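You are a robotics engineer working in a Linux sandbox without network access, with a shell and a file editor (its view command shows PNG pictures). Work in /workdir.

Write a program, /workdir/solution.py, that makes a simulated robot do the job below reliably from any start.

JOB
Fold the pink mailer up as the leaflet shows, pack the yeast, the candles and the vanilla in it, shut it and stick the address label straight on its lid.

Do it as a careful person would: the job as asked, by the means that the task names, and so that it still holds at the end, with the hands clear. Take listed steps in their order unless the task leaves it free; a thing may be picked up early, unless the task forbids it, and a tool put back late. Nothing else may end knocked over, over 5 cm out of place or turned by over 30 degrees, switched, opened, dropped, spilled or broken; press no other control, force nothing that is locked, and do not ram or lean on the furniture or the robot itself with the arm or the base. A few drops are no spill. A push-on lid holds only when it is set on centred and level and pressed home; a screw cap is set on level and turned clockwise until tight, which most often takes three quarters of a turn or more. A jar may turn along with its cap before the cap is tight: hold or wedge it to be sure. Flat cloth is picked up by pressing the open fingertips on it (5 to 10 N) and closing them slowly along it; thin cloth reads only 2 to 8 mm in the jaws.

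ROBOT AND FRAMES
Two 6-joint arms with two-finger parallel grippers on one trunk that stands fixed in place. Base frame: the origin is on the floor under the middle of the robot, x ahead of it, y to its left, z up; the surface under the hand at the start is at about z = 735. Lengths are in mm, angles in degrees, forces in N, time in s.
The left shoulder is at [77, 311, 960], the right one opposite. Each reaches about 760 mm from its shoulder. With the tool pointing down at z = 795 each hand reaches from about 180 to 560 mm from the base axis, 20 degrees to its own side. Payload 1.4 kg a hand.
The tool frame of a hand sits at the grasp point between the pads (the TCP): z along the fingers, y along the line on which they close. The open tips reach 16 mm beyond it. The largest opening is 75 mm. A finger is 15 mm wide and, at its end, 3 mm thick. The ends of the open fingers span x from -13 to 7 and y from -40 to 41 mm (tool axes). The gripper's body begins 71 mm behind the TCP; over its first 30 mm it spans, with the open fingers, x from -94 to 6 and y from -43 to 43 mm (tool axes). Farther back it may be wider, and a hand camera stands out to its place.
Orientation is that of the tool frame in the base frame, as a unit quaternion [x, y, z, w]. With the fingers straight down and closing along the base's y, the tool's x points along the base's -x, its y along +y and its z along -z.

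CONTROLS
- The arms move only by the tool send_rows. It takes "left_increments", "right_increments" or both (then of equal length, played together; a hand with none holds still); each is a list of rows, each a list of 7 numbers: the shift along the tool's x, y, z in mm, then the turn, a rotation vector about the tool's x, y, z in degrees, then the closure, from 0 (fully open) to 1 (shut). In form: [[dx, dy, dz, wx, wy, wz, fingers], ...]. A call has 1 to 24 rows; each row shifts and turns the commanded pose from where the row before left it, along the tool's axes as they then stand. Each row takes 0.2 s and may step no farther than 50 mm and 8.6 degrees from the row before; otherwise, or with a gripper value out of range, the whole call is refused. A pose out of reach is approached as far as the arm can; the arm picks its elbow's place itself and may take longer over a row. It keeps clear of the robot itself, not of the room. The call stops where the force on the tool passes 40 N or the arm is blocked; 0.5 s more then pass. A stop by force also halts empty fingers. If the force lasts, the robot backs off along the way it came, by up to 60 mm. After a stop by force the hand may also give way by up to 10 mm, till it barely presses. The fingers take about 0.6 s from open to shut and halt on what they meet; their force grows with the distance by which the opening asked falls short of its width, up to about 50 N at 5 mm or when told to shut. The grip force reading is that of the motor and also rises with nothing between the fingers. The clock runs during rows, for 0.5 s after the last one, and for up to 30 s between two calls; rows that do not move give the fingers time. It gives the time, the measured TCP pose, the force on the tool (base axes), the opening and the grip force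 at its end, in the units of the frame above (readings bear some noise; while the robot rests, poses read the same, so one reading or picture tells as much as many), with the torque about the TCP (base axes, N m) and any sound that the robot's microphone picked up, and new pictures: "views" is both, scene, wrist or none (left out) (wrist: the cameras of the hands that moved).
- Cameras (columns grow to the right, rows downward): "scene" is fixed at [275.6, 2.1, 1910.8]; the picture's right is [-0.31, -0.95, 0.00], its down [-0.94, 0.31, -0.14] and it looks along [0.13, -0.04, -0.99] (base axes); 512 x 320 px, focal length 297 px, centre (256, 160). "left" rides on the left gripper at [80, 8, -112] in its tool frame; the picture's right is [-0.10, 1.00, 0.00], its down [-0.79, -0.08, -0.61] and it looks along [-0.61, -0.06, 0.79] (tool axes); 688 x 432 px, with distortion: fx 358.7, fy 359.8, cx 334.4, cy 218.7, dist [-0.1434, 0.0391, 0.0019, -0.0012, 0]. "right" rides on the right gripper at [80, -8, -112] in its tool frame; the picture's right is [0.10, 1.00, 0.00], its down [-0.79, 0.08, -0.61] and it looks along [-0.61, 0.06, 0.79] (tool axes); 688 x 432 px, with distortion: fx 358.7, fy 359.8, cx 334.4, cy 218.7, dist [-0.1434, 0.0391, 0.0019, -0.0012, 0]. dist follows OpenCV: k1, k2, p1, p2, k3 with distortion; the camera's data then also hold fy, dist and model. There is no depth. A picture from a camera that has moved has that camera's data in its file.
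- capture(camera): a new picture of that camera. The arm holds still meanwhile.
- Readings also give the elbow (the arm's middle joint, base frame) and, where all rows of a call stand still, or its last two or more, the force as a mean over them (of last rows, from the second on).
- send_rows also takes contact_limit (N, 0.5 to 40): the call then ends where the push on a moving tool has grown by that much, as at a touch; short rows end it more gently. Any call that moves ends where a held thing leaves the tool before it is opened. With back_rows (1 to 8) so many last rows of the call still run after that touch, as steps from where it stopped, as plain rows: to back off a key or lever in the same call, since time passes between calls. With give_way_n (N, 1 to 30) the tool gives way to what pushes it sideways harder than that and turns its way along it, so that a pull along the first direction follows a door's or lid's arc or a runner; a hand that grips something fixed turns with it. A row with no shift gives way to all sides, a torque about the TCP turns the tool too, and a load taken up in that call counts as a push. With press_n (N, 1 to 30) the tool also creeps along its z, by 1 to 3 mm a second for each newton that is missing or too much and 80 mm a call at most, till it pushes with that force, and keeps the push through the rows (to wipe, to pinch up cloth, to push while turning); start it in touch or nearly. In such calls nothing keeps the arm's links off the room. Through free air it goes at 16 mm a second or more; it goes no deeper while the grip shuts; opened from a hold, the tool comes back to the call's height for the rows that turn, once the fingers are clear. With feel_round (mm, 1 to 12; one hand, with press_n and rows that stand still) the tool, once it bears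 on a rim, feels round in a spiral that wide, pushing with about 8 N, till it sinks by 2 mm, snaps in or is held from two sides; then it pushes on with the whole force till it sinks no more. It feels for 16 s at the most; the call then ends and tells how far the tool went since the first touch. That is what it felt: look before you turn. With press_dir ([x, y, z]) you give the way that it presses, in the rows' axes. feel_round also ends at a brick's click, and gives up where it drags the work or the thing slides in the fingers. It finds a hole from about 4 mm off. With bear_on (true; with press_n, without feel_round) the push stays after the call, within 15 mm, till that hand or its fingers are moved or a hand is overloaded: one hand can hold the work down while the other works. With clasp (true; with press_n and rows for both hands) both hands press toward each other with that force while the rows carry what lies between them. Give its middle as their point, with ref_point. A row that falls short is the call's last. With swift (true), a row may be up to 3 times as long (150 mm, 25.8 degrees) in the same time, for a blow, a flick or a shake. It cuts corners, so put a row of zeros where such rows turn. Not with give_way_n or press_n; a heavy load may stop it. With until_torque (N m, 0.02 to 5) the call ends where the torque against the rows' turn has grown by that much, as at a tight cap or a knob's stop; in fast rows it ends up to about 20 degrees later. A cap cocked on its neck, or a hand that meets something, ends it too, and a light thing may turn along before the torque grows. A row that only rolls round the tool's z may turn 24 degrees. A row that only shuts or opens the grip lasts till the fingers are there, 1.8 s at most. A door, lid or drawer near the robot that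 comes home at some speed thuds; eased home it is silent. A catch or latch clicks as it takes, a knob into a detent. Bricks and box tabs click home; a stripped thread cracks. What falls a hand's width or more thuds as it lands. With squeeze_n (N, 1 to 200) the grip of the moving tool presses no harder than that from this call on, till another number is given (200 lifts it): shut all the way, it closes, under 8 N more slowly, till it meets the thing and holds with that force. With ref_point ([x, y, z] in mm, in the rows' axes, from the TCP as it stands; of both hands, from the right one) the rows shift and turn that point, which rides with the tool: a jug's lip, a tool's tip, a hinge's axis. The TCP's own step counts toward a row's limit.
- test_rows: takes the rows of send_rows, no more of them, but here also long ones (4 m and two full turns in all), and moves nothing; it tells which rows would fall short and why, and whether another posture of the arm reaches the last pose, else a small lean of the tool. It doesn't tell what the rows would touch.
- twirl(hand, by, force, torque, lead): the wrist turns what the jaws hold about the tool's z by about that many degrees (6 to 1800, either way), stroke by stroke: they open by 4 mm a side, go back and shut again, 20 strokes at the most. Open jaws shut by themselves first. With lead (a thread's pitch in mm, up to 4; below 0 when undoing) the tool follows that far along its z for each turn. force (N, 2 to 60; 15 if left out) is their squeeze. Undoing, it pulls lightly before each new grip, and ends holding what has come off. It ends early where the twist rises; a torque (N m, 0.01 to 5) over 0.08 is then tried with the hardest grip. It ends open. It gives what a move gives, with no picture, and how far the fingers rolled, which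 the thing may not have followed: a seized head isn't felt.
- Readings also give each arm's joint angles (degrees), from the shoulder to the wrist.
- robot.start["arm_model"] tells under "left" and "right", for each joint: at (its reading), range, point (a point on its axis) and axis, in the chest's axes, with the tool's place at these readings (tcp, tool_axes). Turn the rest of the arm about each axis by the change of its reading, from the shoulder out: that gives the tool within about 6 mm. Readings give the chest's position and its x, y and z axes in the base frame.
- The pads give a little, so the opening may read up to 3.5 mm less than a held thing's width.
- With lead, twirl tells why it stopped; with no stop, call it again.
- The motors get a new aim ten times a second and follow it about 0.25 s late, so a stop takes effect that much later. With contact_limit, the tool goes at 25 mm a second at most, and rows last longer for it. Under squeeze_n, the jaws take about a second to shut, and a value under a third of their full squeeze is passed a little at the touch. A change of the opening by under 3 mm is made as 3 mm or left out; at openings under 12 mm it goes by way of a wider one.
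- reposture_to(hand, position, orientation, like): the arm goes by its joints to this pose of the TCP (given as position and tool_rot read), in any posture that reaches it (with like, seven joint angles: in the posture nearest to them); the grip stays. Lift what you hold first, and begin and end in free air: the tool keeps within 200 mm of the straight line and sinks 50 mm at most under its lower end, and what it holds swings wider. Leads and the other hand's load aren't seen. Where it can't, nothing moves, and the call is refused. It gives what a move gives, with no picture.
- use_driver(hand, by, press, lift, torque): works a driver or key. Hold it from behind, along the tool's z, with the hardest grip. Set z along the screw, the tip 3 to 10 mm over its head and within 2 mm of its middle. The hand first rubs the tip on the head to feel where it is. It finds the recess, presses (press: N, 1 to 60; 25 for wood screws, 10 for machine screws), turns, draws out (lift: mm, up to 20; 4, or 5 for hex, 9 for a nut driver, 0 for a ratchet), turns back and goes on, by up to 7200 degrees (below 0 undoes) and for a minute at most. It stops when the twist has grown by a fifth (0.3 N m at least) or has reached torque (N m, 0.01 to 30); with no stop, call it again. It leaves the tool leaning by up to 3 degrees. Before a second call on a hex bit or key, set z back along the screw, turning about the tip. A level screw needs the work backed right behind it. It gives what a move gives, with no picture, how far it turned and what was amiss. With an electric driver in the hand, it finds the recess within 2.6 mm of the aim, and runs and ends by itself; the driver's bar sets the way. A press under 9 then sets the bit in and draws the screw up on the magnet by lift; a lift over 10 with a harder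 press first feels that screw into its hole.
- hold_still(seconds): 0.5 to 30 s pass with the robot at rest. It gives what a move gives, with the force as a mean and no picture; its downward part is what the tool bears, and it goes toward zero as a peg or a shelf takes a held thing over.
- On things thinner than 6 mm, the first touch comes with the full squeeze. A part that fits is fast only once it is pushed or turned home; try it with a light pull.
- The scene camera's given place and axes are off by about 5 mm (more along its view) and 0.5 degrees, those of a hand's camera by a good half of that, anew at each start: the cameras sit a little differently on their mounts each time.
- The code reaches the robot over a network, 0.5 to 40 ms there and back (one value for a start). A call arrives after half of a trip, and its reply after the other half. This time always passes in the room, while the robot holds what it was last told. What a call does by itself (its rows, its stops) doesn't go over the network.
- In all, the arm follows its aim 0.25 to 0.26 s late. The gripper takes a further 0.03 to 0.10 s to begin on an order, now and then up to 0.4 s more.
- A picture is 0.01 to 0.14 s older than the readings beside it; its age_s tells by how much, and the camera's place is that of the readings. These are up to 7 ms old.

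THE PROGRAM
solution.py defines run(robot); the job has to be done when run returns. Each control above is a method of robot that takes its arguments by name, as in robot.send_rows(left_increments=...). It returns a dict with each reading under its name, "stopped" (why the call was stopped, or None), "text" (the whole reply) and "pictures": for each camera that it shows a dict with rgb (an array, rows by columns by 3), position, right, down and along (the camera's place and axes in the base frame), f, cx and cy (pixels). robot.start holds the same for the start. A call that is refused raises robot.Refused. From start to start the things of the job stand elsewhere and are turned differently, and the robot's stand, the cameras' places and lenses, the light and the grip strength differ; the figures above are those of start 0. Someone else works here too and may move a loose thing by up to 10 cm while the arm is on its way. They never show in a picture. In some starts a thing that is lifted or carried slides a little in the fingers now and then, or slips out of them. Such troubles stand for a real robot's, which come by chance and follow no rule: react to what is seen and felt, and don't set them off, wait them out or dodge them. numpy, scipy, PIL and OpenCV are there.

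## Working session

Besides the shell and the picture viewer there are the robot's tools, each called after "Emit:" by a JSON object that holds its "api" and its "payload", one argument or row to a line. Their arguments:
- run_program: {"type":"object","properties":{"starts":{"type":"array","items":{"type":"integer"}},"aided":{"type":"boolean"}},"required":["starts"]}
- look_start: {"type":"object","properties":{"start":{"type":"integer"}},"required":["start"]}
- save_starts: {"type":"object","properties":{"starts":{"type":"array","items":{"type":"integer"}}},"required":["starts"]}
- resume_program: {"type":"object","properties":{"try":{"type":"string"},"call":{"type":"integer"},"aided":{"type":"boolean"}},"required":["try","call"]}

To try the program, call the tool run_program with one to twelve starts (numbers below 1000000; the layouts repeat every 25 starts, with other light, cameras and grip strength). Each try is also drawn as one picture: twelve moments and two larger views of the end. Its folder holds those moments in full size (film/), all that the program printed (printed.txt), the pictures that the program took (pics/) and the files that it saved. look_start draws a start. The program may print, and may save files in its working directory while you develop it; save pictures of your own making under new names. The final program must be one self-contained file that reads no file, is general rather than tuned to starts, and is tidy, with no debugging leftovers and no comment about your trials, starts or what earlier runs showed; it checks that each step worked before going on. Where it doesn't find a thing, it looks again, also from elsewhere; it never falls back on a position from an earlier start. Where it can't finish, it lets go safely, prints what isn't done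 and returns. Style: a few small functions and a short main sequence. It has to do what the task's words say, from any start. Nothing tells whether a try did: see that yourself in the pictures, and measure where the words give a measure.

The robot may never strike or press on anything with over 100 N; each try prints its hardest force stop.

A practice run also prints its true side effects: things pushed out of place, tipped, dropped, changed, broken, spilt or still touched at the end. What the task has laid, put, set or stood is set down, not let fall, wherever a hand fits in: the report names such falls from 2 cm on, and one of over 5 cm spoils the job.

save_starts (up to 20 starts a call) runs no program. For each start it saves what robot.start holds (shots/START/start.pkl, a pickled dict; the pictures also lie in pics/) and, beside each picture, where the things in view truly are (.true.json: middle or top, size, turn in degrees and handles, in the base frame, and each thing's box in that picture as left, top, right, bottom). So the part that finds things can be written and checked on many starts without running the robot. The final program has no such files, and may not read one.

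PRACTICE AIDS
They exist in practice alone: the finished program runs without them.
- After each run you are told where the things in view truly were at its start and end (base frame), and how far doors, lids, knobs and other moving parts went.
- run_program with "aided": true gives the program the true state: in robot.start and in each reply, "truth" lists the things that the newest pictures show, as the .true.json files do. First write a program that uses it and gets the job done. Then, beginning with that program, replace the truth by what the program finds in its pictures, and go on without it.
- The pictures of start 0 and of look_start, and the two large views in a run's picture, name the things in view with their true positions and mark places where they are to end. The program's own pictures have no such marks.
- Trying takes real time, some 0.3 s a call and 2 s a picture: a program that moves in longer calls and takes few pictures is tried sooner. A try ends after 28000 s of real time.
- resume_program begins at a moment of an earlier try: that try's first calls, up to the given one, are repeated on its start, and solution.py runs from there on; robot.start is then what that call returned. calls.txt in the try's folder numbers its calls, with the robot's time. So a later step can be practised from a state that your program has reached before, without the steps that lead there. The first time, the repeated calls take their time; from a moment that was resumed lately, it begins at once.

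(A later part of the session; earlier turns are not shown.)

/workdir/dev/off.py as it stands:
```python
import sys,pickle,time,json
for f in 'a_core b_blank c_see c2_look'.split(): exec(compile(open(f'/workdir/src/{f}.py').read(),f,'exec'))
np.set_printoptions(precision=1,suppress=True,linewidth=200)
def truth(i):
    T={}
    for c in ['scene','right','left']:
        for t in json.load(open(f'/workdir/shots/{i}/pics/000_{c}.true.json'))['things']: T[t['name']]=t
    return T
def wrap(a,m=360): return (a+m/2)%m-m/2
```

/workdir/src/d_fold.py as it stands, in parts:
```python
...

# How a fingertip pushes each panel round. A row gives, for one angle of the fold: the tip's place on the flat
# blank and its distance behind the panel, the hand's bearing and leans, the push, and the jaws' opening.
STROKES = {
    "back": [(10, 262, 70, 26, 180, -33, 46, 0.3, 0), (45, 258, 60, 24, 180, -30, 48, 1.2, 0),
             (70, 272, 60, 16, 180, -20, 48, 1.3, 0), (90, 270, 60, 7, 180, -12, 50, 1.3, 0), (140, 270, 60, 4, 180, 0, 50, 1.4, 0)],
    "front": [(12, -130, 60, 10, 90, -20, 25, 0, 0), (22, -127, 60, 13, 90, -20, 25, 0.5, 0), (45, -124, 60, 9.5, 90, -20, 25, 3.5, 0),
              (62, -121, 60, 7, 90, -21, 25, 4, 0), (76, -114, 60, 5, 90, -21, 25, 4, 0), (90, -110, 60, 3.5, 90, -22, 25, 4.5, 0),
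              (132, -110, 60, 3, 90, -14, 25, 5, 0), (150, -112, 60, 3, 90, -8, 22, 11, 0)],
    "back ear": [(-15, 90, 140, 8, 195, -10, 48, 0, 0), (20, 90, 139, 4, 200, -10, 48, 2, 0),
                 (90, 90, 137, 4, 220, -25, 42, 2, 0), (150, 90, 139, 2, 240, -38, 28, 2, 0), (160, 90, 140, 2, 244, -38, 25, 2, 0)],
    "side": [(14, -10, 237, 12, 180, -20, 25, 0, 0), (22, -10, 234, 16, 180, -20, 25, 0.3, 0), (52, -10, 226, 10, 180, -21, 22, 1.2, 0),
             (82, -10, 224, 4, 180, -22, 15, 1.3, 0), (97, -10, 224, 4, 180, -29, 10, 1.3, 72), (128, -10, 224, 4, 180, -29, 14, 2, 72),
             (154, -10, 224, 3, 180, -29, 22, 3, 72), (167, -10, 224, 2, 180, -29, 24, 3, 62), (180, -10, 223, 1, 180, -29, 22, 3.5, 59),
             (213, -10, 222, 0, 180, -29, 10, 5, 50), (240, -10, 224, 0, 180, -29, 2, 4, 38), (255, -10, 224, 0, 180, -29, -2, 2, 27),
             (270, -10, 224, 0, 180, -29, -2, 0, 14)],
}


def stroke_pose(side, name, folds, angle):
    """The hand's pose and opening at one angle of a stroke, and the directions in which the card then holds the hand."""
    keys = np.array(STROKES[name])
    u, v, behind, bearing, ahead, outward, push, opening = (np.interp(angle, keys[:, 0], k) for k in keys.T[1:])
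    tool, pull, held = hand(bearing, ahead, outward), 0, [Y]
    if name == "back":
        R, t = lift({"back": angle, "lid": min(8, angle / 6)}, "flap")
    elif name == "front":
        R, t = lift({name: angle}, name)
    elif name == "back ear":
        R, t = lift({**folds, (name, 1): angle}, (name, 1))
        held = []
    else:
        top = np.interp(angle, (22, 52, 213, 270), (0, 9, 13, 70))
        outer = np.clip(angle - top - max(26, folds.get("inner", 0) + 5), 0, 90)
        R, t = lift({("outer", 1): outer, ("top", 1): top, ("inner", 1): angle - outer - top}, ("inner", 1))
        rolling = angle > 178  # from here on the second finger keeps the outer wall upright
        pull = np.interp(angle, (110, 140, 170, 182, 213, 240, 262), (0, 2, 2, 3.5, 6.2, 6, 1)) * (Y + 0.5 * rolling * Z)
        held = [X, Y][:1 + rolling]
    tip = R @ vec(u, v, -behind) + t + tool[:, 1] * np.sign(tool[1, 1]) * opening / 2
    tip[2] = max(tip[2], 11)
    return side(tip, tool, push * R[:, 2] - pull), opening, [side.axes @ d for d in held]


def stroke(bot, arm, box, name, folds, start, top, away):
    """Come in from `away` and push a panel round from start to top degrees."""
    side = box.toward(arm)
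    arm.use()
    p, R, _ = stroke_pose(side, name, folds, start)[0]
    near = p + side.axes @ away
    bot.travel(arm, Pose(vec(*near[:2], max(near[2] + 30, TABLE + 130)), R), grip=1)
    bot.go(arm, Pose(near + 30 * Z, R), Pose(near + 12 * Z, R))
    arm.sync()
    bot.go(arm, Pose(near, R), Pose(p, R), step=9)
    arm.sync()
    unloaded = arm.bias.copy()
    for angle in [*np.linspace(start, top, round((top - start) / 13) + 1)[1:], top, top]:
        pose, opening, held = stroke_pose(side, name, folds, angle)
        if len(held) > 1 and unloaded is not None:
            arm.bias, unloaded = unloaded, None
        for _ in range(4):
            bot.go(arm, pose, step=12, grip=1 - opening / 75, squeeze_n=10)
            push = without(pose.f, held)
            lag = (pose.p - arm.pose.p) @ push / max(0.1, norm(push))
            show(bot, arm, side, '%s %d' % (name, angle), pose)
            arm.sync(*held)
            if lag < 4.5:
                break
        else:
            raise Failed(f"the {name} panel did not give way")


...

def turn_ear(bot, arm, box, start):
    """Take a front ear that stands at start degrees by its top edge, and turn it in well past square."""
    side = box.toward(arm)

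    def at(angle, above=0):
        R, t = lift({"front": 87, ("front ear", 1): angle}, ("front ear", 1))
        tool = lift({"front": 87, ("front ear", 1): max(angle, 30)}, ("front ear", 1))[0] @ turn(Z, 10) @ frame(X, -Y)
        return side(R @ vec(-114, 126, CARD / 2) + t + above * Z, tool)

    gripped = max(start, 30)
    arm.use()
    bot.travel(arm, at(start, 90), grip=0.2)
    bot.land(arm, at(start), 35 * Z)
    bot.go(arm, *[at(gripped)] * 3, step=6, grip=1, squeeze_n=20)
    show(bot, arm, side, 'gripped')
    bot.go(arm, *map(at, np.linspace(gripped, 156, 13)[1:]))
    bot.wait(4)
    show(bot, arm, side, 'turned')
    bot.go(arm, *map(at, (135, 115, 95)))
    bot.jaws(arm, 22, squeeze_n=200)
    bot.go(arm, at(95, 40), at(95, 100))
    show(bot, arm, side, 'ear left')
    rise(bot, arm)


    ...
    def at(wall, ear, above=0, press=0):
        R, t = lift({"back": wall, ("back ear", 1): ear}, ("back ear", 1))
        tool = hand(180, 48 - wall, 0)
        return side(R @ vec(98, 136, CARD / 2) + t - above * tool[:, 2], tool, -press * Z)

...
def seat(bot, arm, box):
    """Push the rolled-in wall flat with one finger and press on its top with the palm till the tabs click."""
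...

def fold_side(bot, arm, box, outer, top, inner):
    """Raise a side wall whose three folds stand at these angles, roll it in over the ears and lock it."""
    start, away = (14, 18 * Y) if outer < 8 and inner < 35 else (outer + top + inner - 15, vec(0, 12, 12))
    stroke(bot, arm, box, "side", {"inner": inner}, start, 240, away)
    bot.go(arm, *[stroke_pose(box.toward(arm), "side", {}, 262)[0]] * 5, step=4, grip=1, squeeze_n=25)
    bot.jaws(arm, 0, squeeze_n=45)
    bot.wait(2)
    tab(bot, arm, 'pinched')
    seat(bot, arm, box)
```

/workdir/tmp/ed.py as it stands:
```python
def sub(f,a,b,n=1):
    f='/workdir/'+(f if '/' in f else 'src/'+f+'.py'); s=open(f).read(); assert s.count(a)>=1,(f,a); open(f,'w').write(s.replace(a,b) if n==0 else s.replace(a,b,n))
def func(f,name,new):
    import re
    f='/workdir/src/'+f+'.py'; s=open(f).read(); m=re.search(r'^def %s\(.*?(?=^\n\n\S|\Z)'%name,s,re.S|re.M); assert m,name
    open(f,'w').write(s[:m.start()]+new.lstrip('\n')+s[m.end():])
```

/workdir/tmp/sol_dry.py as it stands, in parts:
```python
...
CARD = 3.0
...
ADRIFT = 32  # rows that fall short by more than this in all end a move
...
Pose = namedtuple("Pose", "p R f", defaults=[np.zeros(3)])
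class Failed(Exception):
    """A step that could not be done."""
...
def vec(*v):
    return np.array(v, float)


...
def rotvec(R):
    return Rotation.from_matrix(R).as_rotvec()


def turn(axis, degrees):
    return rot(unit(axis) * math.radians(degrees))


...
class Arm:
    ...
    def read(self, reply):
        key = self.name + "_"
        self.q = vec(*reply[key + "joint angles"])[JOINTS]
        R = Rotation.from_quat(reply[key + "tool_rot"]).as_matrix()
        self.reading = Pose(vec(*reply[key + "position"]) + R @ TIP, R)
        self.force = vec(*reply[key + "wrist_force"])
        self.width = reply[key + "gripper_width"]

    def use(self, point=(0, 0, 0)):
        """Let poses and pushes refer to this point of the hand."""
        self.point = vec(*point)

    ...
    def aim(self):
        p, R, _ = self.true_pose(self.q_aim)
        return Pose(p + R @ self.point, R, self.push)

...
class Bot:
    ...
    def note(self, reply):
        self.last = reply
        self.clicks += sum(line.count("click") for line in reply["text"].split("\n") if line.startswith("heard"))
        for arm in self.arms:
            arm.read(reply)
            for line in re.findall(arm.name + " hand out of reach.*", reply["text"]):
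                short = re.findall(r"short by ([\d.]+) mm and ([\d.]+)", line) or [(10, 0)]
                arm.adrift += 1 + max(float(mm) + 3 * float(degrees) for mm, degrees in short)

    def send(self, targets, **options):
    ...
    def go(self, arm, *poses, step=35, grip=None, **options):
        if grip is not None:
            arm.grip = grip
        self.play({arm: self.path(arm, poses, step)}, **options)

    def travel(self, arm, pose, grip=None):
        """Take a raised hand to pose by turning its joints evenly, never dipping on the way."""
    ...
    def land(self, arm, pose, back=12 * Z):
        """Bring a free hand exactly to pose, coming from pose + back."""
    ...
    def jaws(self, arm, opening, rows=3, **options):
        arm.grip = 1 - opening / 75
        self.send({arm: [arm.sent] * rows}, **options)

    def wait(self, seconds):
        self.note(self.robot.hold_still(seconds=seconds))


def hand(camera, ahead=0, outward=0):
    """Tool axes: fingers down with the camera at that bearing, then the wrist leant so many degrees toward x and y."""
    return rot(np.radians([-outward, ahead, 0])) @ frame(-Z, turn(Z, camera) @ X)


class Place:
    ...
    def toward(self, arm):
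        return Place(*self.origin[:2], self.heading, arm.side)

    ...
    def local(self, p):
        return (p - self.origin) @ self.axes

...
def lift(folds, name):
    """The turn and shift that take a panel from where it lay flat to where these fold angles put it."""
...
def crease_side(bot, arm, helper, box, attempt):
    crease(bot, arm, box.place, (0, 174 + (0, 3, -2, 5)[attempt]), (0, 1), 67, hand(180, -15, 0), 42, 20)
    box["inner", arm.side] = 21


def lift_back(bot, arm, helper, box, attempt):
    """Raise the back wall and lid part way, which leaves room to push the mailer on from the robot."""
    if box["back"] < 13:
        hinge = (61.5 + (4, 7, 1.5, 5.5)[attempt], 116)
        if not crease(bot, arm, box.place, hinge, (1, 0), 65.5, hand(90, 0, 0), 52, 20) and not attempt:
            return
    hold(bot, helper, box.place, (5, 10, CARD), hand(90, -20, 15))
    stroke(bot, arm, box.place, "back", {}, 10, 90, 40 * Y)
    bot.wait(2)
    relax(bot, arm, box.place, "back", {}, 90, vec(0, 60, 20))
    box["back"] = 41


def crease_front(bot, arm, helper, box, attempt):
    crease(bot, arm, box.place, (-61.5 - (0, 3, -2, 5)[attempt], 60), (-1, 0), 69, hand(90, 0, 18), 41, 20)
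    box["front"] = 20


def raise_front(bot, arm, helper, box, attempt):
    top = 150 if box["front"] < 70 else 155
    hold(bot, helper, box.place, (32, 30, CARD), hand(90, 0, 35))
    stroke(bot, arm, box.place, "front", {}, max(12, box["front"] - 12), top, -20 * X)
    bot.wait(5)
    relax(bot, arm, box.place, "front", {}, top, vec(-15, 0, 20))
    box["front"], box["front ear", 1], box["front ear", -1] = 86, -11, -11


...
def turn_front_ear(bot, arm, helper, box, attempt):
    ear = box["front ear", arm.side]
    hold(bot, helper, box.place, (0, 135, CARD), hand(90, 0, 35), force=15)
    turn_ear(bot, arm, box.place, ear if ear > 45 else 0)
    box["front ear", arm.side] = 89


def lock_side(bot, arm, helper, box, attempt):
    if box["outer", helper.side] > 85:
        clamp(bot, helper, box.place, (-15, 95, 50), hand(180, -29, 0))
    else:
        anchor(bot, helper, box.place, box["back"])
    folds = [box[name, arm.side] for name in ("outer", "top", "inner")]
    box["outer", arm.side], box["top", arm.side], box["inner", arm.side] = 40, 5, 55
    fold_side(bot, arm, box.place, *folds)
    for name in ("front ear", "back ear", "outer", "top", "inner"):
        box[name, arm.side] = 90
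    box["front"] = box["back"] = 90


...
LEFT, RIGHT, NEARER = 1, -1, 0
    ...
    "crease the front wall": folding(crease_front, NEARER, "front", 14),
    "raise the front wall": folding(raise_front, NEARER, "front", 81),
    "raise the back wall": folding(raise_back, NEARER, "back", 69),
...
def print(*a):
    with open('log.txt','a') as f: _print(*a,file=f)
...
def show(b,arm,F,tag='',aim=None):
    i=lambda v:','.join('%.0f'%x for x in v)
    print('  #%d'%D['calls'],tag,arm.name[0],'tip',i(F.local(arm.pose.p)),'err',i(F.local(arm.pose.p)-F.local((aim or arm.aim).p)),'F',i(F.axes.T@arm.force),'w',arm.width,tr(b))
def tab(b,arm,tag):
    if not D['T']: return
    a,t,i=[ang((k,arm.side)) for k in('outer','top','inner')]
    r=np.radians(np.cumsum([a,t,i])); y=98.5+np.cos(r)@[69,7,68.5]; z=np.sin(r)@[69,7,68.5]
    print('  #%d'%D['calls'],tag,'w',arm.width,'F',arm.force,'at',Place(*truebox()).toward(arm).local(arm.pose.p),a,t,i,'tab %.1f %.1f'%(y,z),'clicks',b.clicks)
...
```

```bash
cd /workdir; grep -h "out of reach" runs/*/log.txt | sed 's/.*out of reach//; s/[0-9.]\+/N/g' | cut -c1-100 | sort | uniq -c | sort -rn | head -6; S='s/ t0//; s/Ri=2[0-9] *//; s/^ *#[0-9]* //; s/ eR[BF]=[0-9]*//g; s/ eLB=[0-9]*//'; for s in 6 9 5 18; do echo "## $s"; awk '/== lock the left/{f=1} f&&/look[0-9]/{n++} n==1&&!/eased|TEXT|leant/{if(/pressed/){if(p++)next} print} n==2{print;exit}' runs/080_start$s/log.txt | sed "$S" | cut -c1-140 | awk 'NR<5||NR%2==0||/look|pinch|trouble/' | head -14; done
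```

```text
     23 , approached as far as the arm can: row N (row N: the arm would meet the robot's body; short by N mm
     10 , row N (row N: the arm would meet the robot's body; short by N mm and N degrees)
      6 , row N (row N: the arm would meet the other arm; short by N mm and N degrees)
      3 , approached as far as the arm can: row N (row N: the arm would meet the other arm; short by N mm an
      1 , row N (row N: the arm can't take that pose from this posture; short by N mm and N degrees)
      1  ['right_side', 'turn_ear', 'go', 'play', 'send'] MN,-N y-N tN B=N F=N Li=N Lo=N Lt=N eLF=N eRF=N
## 6
look23 [416.7 -39.7   0.4] off [ 0.6 -0.3  0.3] F=82(+5) B=76 eLF=87(+3) Lo=52 Lt=32(-28) Li=78(+29) 
gripped r tip 32,102,48 err 0,-0,0 F -1,1,1 w 2.2 M418,-44 y0 B=76 F=82
anchored r tip 26,99,44 err 2,3,3 F -2,1,14 w 2.2 M418,-44 y0 B=86 F=82
side 160 l tip -17,108,75 err -10,-6,-4 F -2,1,-0 w 67.0 M418,-44 y0 Li=78 Lo=53 Lt=32 eLF=87
side 186 l tip -20,72,56 err -13,-2,-8 F -1,2,4 w 58.6 M418,-44 y0 Li=79 Lo=84 Lt=32 eLF=118
side 213 l tip -21,69,56 err -12,-11,8 F -4,4,10 w 51.1 M418,-44 y0 F=92 Li=88 Lo=91 Lt=24 eLF=133
side 213 l tip -21,69,55 err -12,-11,7 F -8,9,20 w 50.5 M418,-44 y0 F=92 Li=91 Lo=91 Lt=22 eLF=132
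trouble: the side panel did not give way
look24 [412.8 -43.4   2.5] off [ 0.6 -1.  -0.5] F=88(+5) B=76 eLF=89(-3) Lo=52 Lt=29(-24) Li=78(+25) 
## 9
look21 [437.5 -34.1  -4.5] off [ 1.3 -1.   0.6] F=85 B=76 eLF=88 Lo=52(-11) Lt=35(-30) Li=76(+30)(+4) 
gripped r tip 32,106,45 err 0,1,-1 F -0,1,0 w 2.2 M440,-40 y-7 B=76 F=85
anchored r tip 23,100,40 err -1,3,-2 F -0,2,10 w 2.2 M439,-39 y-7 B=86 F=85
side 160 l tip -17,103,75 err -10,-7,-4 F -3,3,1 w 67.0 M439,-39 y-7 Li=84 Lo=41 Lt=38 eLF=88
side 174 l tip -14,98,74 err -7,10,0 F -3,8,8 w 61.4 M439,-40 y-7 Li=75 Lo=42 Lt=47 eLF=93
side 187 l tip -9,98,65 err -2,24,1 F -4,9,13 w 58.0 M441,-46 y-8 Li=71 Lo=35 Lt=52 eLF=81
side 213 l tip -31,75,42 err -22,-5,-6 F -1,0,1 w 51.1 M440,-48 y-7 F=87 Li=114 Lo=20 Lt=49 eLF=92
side 240 l tip -26,77,37 err -17,-9,5 F -0,0,1 w 39.7 M440,-48 y-7 F=86 Li=116 Lo=21 Lt=46 eLF=93
side 240 l tip -26,77,33 err -16,-9,0 F -2,1,1 w 39.7 M440,-48 y-7 F=86 Li=120 Lo=21 Lt=47 eLF=92
pinched w 2.5 F [-1.2  2.   3.9] at [-19.5  99.5  38.6] 16.9 43.9 114.4 tab 99.7 31.9 clicks 0
trouble: the side wall's tabs did not click
look22 [442.  -36.6  -8. ] off [ 0.9 -0.4  0. ] F=86(+4) B=76 lid=0(+3) eLF=82(+7) Lo=14 Lt=34(-26) Li=83(+25)(+4) 
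## 5
look20 [433.9 -36.8  -0.8] off [ 1.8 -0.   0.2] F=82(+3) B=76 eLF=87(+3) Lo=52 Lt=37(-31) Li=76(+39) 
gripped r tip 32,104,46 err 0,-0,-1 F -1,0,1 w 2.2 M435,-42 y-2 B=76 F=82
anchored r tip 25,100,42 err 2,3,1 F -2,1,13 w 2.2 M435,-42 y-2 B=85 F=82
side 162 l tip -14,106,78 err -7,0,-2 F -3,4,4 w 66.2 M435,-42 y-2 Li=75 Lo=52 Lt=41 eLF=86
side 175 l tip 9,80,84 err 16,-5,12 F -0,5,8 w 61.0 M441,-51 y-3 Li=49 Lo=66 Lt=62 eLF=95
side 188 l tip 9,52,89 err 17,-23,25 F -2,4,9 w 57.4 M441,-51 y-3 Li=61 Lo=90 Lt=56 eLF=91
side 188 l tip 9,50,78 err 17,-25,15 F -11,7,30 w 57.4 M441,-51 y-3 Li=61 Lo=91 Lt=74 eLF=93
trouble: stopped in row 2 (left hand): the force on the tool passed its limit at 42 N (the readings are from after the stop); the commanded 
look21 [437.5 -56.3   1. ] off [ 1.4 -0.5  0. ] F=83(+5) B=76 eLF=89 Lo=52 Lt=42(-37) Li=61(+39) 
## 18
look20 [437.9  37.9  -4.4] off [ 0.1 -1.3 -0.6] F=86(-3) B=76 eLF=88 Lo=52 Lt=35(-31) Li=77(+35)(+4) Ri=19 
gripped r tip 31,104,46 err 1,0,-1 F -1,1,0 w 2.2 M439,36 y-5 B=76 F=86 Ri=19
anchored r tip 25,95,41 err 1,-1,0 F 1,0,11 w 2.2 M440,36 y-4 B=85 F=86 Ri=19 eLF=88
side 161 l tip -14,109,78 err -7,-0,-1 F -3,4,7 w 65.9 M440,36 y-4 Li=77 Lo=52 Lt=36 eLF=88
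side 174 l tip 11,65,91 err 18,-23,19 F -3,2,10 w 59.5 M440,36 y-4 Li=72 Lo=90 Lt=52 eLF=90
side 187 l tip 13,61,83 err 21,-14,19 F -8,6,25 w 56.3 M440,36 y-4 Li=71 Lo=90 Lt=91 eLF=93
trouble: stopped in row 2 (left hand): the force on the tool passed its limit at 46 N (the readings are from after the stop); the commanded 
look21 [435.9  32.3  -1.4] off [-1.  -1.  -0.6] F=86(+4) B=79 eLF=89 Lo=51 Lt=46(-42) Li=68(+40) Ri=19 
```

```bash
cd /workdir; python3 - <<'E'
exec(open('/workdir/tmp/ed.py').read())
s=open('/workdir/src/d_fold.py').read()
a=s.index('    "side": [(14'); b=s.index('}\n',a)
s=s[:a]+'''    "side": [(14, 25, 237, 12, 180, -20, 25, 0, 0), (22, 25, 234, 16, 180, -22, 25, 0.3, 0), (52, 25, 226, 10, 180, -34, 22, 1.2, 0),
             (82, 25, 224, 4, 180, -44, 15, 1.3, 0), (97, 25, 224, 4, 180, -44, 10, 1.3, 72), (128, 25, 224, 4, 180, -44, 14, 2, 72),
             (154, 25, 224, 3, 180, -44, 22, 3, 72), (167, 25, 224, 2, 180, -44, 24, 3, 62), (180, 25, 223, 1, 180, -44, 22, 3.5, 59),
             (213, 25, 222, 0, 180, -44, 10, 5, 50), (240, 25, 224, 0, 180, -44, 2, 4, 38), (255, 25, 224, 0, 180, -44, -2, 2, 27),
             (270, 25, 224, 0, 180, -44, -2, 0, 14)],
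'''+s[b:]
open('/workdir/src/d_fold.py','w').write(s)
E
cat > tmp/t1.py <<'E'
exec(open('/workdir/dev/off.py').read())
exec(open('/workdir/src/d_fold.py').read())
for a,o in((-29,22),(-44,22),(-29,10),(-44,10)):
    R=hand(180,a,o); print(a,o,R.T.round(2).tolist())
R=turn(X,-22)@hand(180,-44,0); print(R.T.round(2).tolist())
E
python3 tmp/t1.py; cat dev/geo.py | head -50
```

```text
-29 22 [[-0.88, -0.09, -0.47], [0.09, 0.93, -0.36], [0.47, -0.36, -0.8]]
-44 22 [[-0.72, -0.14, -0.68], [0.14, 0.93, -0.34], [0.68, -0.34, -0.65]]
-29 10 [[-0.87, -0.04, -0.48], [0.04, 0.99, -0.17], [0.48, -0.17, -0.86]]
-44 10 [[-0.72, -0.06, -0.69], [0.06, 0.99, -0.16], [0.69, -0.16, -0.71]]
[[-0.72, -0.26, -0.64], [0.0, 0.93, -0.37], [0.69, -0.27, -0.67]]
import sys,pickle
exec(open('/workdir/src/a_core.py').read()+open('/workdir/src/b_blank.py').read())
np.set_printoptions(precision=1,suppress=True,linewidth=200)
ST=pickle.load(open('/workdir/shots/17/start.pkl','rb'))
ARMS={1:Arm('left',ST),-1:Arm('right',ST)}
def cloud(w,side=1):
    P=[]
    for z in np.r_[0,2,5,np.arange(9,73,5)]:
        xs=np.interp(z,(0,21,44,57,63),(-6,-25,-50,-70,-96)); t=np.interp(z,(0,20,40,60),(3,8,17,26))
        for x in np.linspace(6,xs,int((6-xs)/9)+2):
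            for s in(1,-1): P+=[(x,s*w/2,-z),(x,s*(w/2+t),-z)]
    n=len(P)
    for x in np.linspace(-90,6,9):
        for y in np.linspace(-45,45,8): P+=[(x,y,-74),(x,y,-95)]
    for z in range(100,230,12):
        for a in np.arange(12)*np.pi/6: P.append((-44+30*np.cos(a),30*np.sin(a),-z))
    for x in range(-10,70,8): P+=[(x,8*side+d,-135+e) for d,e in((7,0),(-7,0),(0,7),(0,-7))]
    for d in np.random.RandomState(0).randn(40,3): P.append(vec(82,8*side,-130)+16*unit(d))
    return np.array(P)-[2,0,0]
_C={}
def handpts(pose,w,side=1):
    if (w,side) not in _C: _C[w,side]=cloud(w,side)
    return pose.p+_C[w,side]@pose.R.T
SPH=np.array([unit(d) for d in np.random.RandomState(1).randn(24,3)])
def armpts(arm,q):
    p,R,pts,ax=arm.chain(q); w=p+R@vec(-46,0,-245)
    C=[(w,38),((w+pts[3])/2,38)]+[(pts[3]+(pts[2]-pts[3])*s,40) for s in np.linspace(0,1,7)]
    return np.vstack([c+r*SPH for c,r in C])
def pdist(P,folds,name):
    R,t=lift(folds,name); L=(P-t)@R; O=np.array(PANELS[name][3]); A=O; B=np.roll(O,-1,0); E=B-A
    D=L[:,None,:2]-A[None]; s=np.clip((D*E).sum(2)/(E*E).sum(1),0,1); d=np.linalg.norm(D-s[...,None]*E,axis=2).min(1)
    cr=E[:,0]*D[...,1]-E[:,1]*D[...,0]; inside=(cr<=0).all(1)|(cr>=0).all(1)
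    return np.hypot(np.where(inside,0,d),np.maximum(abs(L[:,2]-1.5)-1.5,0))
def ik(side,pose):
    arm=ARMS[side]; best=None
    for seed in(vec(side*20,20,85,70,90,0),vec(side*20,20,85,20,90,90),vec(side*20,20,85,20,90,-90)):
        q,m=arm.solve(pose,seed)
        if best is None or m<best[1]: best=q,m
        if m<1: break
    q,m=best; marg=np.minimum(q-arm.limits[:,0],arm.limits[:,1]-q)
    return q,m,marg
def report(tag,side,p,R,w,folds,base=(420,-30),skip=(),other=None,show=True,tipfree=10):
    """p,R in the mirrored frame of the arm `side`; folds are given for side=+1 as the working side"""
    pose=Pose(vec(*p),R); P=handpts(pose,w); pl=Place(*base,0,side); q,m,marg=ik(side,pl(p,R))
    P=np.vstack([P,pl.local(armpts(ARMS[side],q))]); far=np.linalg.norm((P-pose.p)[:,None]-np.outer([w/2,-w/2],R[:,1]),axis=2).min(1)>tipfree
    d={n:pdist(P[far],folds,n).min() for n in PANELS if n not in skip}; d['table']=P[far,2].min()
    if other is not None:
        from scipy.spatial import cKDTree
        d['other']=cKDTree(other).query(P)[0].min()
    near=sorted(d.items(),key=lambda kv:kv[1])[:3]; wr=pl(p,R).p+pl(p,R).R@vec(-46,0,-245)
```

```bash
cd /workdir; python3 - <<'E'
exec(open('/workdir/tmp/ed.py').read())
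import re
s=open('/workdir/src/d_fold.py').read()
a=s.index('# How a fingertip pushes'); b=s.index('def turn_ear')
s=s[:a]+'''# How a fingertip pushes each panel round. A row gives, for one angle of the fold: the tip's place on the flat
# blank and its distance behind the panel, the hand's bearing and leans, the push, and the jaws' opening.
STROKES = {
    "back": [(10, 262, 70, 26, 180, -33, 46, 0.3, 0), (45, 258, 60, 24, 180, -30, 48, 1.2, 0),
             (70, 272, 60, 16, 180, -20, 48, 1.3, 0), (90, 270, 60, 7, 180, -12, 50, 1.3, 0), (140, 270, 60, 4, 180, 0, 50, 1.4, 0)],
    "front": [(12, -130, 60, 10, 90, -20, 25, 0, 0), (22, -127, 60, 13, 90, -20, 25, 0.5, 0), (45, -124, 60, 9.5, 90, -20, 25, 3.5, 0),
              (62, -121, 60, 7, 90, -21, 25, 4, 0), (76, -114, 60, 5, 90, -21, 25, 4, 0), (90, -110, 60, 3.5, 90, -22, 25, 4.5, 0),
              (132, -110, 60, 3, 90, -14, 25, 5, 0), (150, -112, 60, 3, 90, -8, 22, 11, 0)],
    "back ear": [(-15, 90, 140, 8, 195, -10, 48, 0, 0), (20, 90, 139, 4, 200, -10, 48, 2, 0),
                 (90, 90, 137, 4, 220, -25, 42, 2, 0), (150, 90, 139, 2, 240, -38, 28, 2, 0), (160, 90, 140, 2, 244, -38, 25, 2, 0)],
    "side": [(14, 24, 237, 12, 180, -20, 25, 0, 0), (22, 24, 234, 16, 180, -22, 25, 0.3, 0), (52, 24, 226, 10, 180, -34, 22, 1.2, 0),
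             (82, 24, 224, 4, 180, -44, 15, 1.3, 0), (97, 24, 224, 4, 180, -44, 10, 1.3, 72), (128, 24, 224, 4, 180, -44, 14, 2, 72),
             (154, 24, 224, 3, 180, -44, 21, 3, 72), (167, 24, 224, 2, 180, -44, 23, 3, 62), (180, 25, 223, 1, 180, -44, 21, 3.5, 59),
             (213, 28, 222, 0, 180, -44, 10, 5, 50), (240, 30, 224, 0, 180, -42, 2, 4, 38), (255, 30, 224, 0, 180, -42, -2, 2, 27),
             (270, 30, 224, 0, 180, -42, -2, 0, 14)],
}
ROLLING = 185  # from this angle of the side stroke on, the second finger keeps the outer wall upright


def stroke_pose(side, name, folds, angle):
    """The hand's pose and opening at one angle of a stroke, and the directions in which the card then holds the hand."""
    keys = np.array(STROKES[name])
    u, v, behind, bearing, ahead, outward, push, opening = (np.interp(angle, keys[:, 0], k) for k in keys.T[1:])
    tool, pull, held = hand(bearing, ahead, outward), 0, [Y]
    if name == "back":
        R, t = lift({"back": angle, "lid": min(8, angle / 6)}, "flap")
    elif name == "front":
        R, t = lift({name: angle}, name)
    elif name == "back ear":
        R, t = lift({**folds, (name, 1): angle}, (name, 1))
        held = []
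    elif folds["inner"] > 70 and angle < ROLLING:  # rolled in before: the second finger first puts the outer wall back up
        R, t = lift({("outer", 1): min(90, angle - ROLLING + 100)}, ("outer", 1))
        tool = turn(X, np.interp(angle, (125, ROLLING), (-42, -22))) @ hand(180, -44, 0)
        return side(R @ vec(u, 154, 0) + t - 37 * tool[:, 1], tool, np.interp(angle, (135, 175), (0, 4)) * R[:, 2]), 74, [side.axes @ X]
    else:
        top = np.interp(angle, (22, 52, 213, 270), (0, 9, 13, 70))
        outer = np.clip(angle - top - max(26, min(70, folds["inner"] + 5)), 0, 90)
        R, t = lift({("outer", 1): outer, ("top", 1): top, ("inner", 1): angle - outer - top}, ("inner", 1))
        tool, held = turn(X, -outward) @ hand(bearing, ahead, 0), [X, Y] if angle >= ROLLING else [X]
        pull = np.interp(angle, (110, 140, 170, 182, 213, 240, 262), (0, 2, 2, 3.5, 6, 5, 1)) * (Y + 0.5 * (angle >= ROLLING) * Z)
    tip = R @ vec(u, v, -behind) + t + tool[:, 1] * np.sign(tool[1, 1]) * opening / 2
    tip[2] = max(tip[2], 11)
    return side(tip, tool, push * R[:, 2] - pull), opening, [side.axes @ d for d in held]


'''+s[s.index('def stroke(bot'):]
open('/workdir/src/d_fold.py','w').write(s)
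func('d_fold','fold_side','''
def fold_side(bot, arm, box, outer, inner):
    """Raise a side wall whose two panels are bent by these angles, roll it in over the ears and lock it."""
    if outer < 8 and inner < 35:
        start, away = 14, 18 * Y
    else:
        start, away = outer - 13 + (inner if inner <= 70 else ROLLING - 100), vec(0, 14, 4)
    stroke(bot, arm, box, "side", {"inner": inner}, start, 240, away)
    bot.go(arm, *[stroke_pose(box.toward(arm), "side", {"inner": inner}, 262)[0]] * 5, step=4, grip=1, squeeze_n=25)
    bot.jaws(arm, 0, squeeze_n=45)
    bot.wait(2)
    tab(bot, arm, 'pinched')
    if not 7 < arm.width < 12:
        raise Failed("the side wall did not roll in over the ears")
    seat(bot, arm, box)
''')
sub('h_main','''    folds = [box[name, arm.side] for name in ("outer", "top", "inner")]
    box["outer", arm.side], box["top", arm.side], box["inner", arm.side] = 40, 5, 55
    fold_side(bot, arm, box.place, *folds)
''','''    outer, inner = box["outer", arm.side], box["top", arm.side] + box["inner", arm.side]
    box["outer", arm.side], box["top", arm.side], box["inner", arm.side] = 45, 15, 60
    fold_side(bot, arm, box.place, outer, inner)
''')
func('d_fold','crease','''
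def crease(bot, arm, box, hinge, out, length, R, angle):
    """Break a flat panel's crease: one finger presses by the hinge, the other grips the free edge, and the hand rolls."""
    side, out, press = box.toward(arm), vec(*out, 0), -23 * Z
    inner = -arm.side * np.sign(R[:, 1] @ out) * Y
    opening = min(75, length + 6)
    middle, level = vec(*hinge, CARD / 2) + out * (length + 3 - opening / 2), turn(np.cross(out, Z), -2.5) @ R
    arm.use()
    bot.travel(arm, side(middle + 100 * Z, level), grip=1 - opening / 75)
    bot.land(arm, side(middle + 9 * Z, level))
    bot.go(arm, side(middle, level), side(middle, level, press), step=4)
    arm.use(inner * opening * 0.36)  # both fingers now touch, and the inner one takes over most of the push
    p, R, _ = arm.pose
    print('  level', np.degrees(rotvec(side(Z, level).R.T @ R)), side.local(p))
    bot.go(arm, *[Pose(p, R, press)] * 2)
    bot.jaws(arm, length - 10, rows=5, squeeze_n=10)
    show(bot, arm, side, 'pinched')
    arm.use(inner * (arm.width / 2 + 4.5))
    pivot, axis = arm.aim.p, np.cross(side.axes @ out, Z)
    for roll, squeeze in ((5, 10), (17, 15), (angle, 20)):
        bot.go(arm, Pose(pivot, turn(axis, roll) @ R, press), step=4, squeeze_n=squeeze)
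    bot.wait(2)
    show(bot, arm, side, 'rolled')
    held = arm.width > length - 8.5
    rolled = turn(axis, 0.7 * (angle - 14)) @ R
    bot.go(arm, Pose(pivot, rolled, press), Pose(pivot + 3 * Z, rolled), step=5)
    bot.go(arm, Pose(pivot + 3 * Z - 25 * rolled[:, 2], rolled), step=8, grip=1 - min(75, length + 5) / 75, squeeze_n=200)
    bot.go(arm, Pose(pivot + side.axes @ vec(10, 70, 110), R))
    arm.use()
    arm.busy = False
    return held
''')
sub('h_main',"67, hand(180, -15, 0), 42, 20)","67, hand(180, -15, 0), 44.5)")
sub('h_main',"69, hand(90, 0, 18), 41, 20)","69, hand(90, 0, 18), 43.5)")
sub('h_main','''        hinge = (61.5 + (4, 7, 1.5, 5.5)[attempt], 116)
        if not crease(bot, arm, box.place, hinge, (1, 0), 65.5, hand(90, 0, 0), 52, 20) and not attempt:
            return
''','''        if not crease(bot, arm, box.place, (64.5 + (0, -2.5, 2.5, -4)[attempt], 119), (1, 0), 65.5, hand(90, 0, 0), 54.5):
            raise Failed("the back wall slipped out of the fingers")
''')
sub('h_main','top = 150 if box["front"] < 70 else 155','top = 147 if box["front"] < 70 else 152')
sub('h_main','NEARER, "front", 81)','NEARER, "front", 81, [("front ear", LEFT), ("front ear", RIGHT)])')
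sub('h_main','turn_ear(bot, arm, box.place, ear if ear > 45 else 0)','turn_ear(bot, arm, box.place, ear if ear > 45 else 0, ear < -22)')
sub('d_fold','''def turn_ear(bot, arm, box, start):
    """Take a front ear that stands at start degrees by its top edge, and turn it in well past square."""''','''def turn_ear(bot, arm, box, start, splayed):
    """Take a front ear that stands at start degrees by its top edge, and turn it in well past square. One that is splayed back is swept up first."""''')
sub('d_fold','''    bot.travel(arm, at(start, 90), grip=0.2)
    bot.land(arm, at(start), 35 * Z)
''','''    p, R, _ = at(start)
    p = p + splayed * side.axes @ vec(-12, -23, 0)
    bot.travel(arm, Pose(p + 90 * Z, R), grip=0 if splayed else 0.2)
    bot.land(arm, Pose(p, R), 35 * Z)
    if splayed:
        bot.go(arm, at(gripped), step=6, grip=0.4)
''')
sub('a_core','''                arm.adrift += 1 + max(float(mm) + 3 * float(degrees) for mm, degrees in short)
''','''                arm.adrift += 1 + max(float(mm) + 3 * float(degrees) for mm, degrees in short) + ADRIFT * ("would meet" in line)
''')
E
grep -h -B2 -A2 "approached as far.*meet" runs/*/log.txt | cut -c1-330 | head -12; grep -B2 -A2 "out of reach" runs/080_start22/log.txt | cut -c1-200
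```

```text
 l aim [20. 60.  3.] tip [21.  57.7  3.3] F [ 1.7  1.2 12.6] w 59.8 M374,-39,736 y0 t0
[-1.   0.  -0.2] [ 0.2  0.  -1. ]
STOP None ["right hand out of reach, approached as far as the arm can: row 17 (row 17: the arm would meet the robot's body; short by 32.0 mm and 1.0 degrees)"]
STOP None ["right hand out of reach, approached as far as the arm can: row 1 (row 1: the arm would meet the robot's body; short by 13.0 mm and 1.0 degrees)"]
STOP None ["right hand out of reach, approached as far as the arm can: row 1 (row 1: the arm would meet the robot's body; short by 13.0 mm and 1.0 degrees)"]
STOP None ["right hand out of reach, approached as far as the arm can: row 1 (row 1: the arm would meet the robot's body; short by 14.0 mm and 1.0 degrees)"]
 r aim [-140.9  -56.6  145. ] tip [-140.8  -56.9  145.1] F [-0.3 -0.2  0.7] w 75.1 M374,-39,736 y0 t0
STOP None ["right hand out of reach, approached as far as the arm can: row 1 (row 1: the arm would meet the robot's body; short by 9.0 mm and 1.0 degrees)"]
 r aim [-140.9  -56.6  145. ] tip [-140.8  -56.9  145.1] F [ 0.4 -0.1  0.7] w 75.1 M374,-39,736 y0 t0
STOP None ["right hand out of reach, approached as far as the arm can: row 1 (row 1: the arm would meet the robot's body; short by 10.0 mm and 1.0 degrees)"]
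 r aim [-140.9  -56.6  145. ] tip [-140.8  -56.9  145.1] F [ 0.6 -0.2  0.3] w 75.1 M374,-39,736 y0 t0
STOP None ["right hand out of reach, approached as far as the arm can: row 1 (row 1: the arm would meet the robot's body; short by 14.0 mm and 1.0 degrees)"]
#262 look9 [352.2 -49.2  -1.8] off [ 0.2  1.3 -0. ] Li=22 
== crease the right wall  resume call 263  t=384
  #266 TEXT right hand out of reach, row 12 (row 12: the arm would meet the robot's body; short by 6.0 mm and 1.0 degrees)
  #267 pinched r tip -3,166,4 err -3,-2,1 F 1,1,25 w 68.2 M351,-53 y-2 t0 Li=22
  #270 rolled r tip 2,172,5 err 2,3,2 F 0,4,20 w 61.6 M351,-53 y-2 t0 Li=22 Ri=44
```

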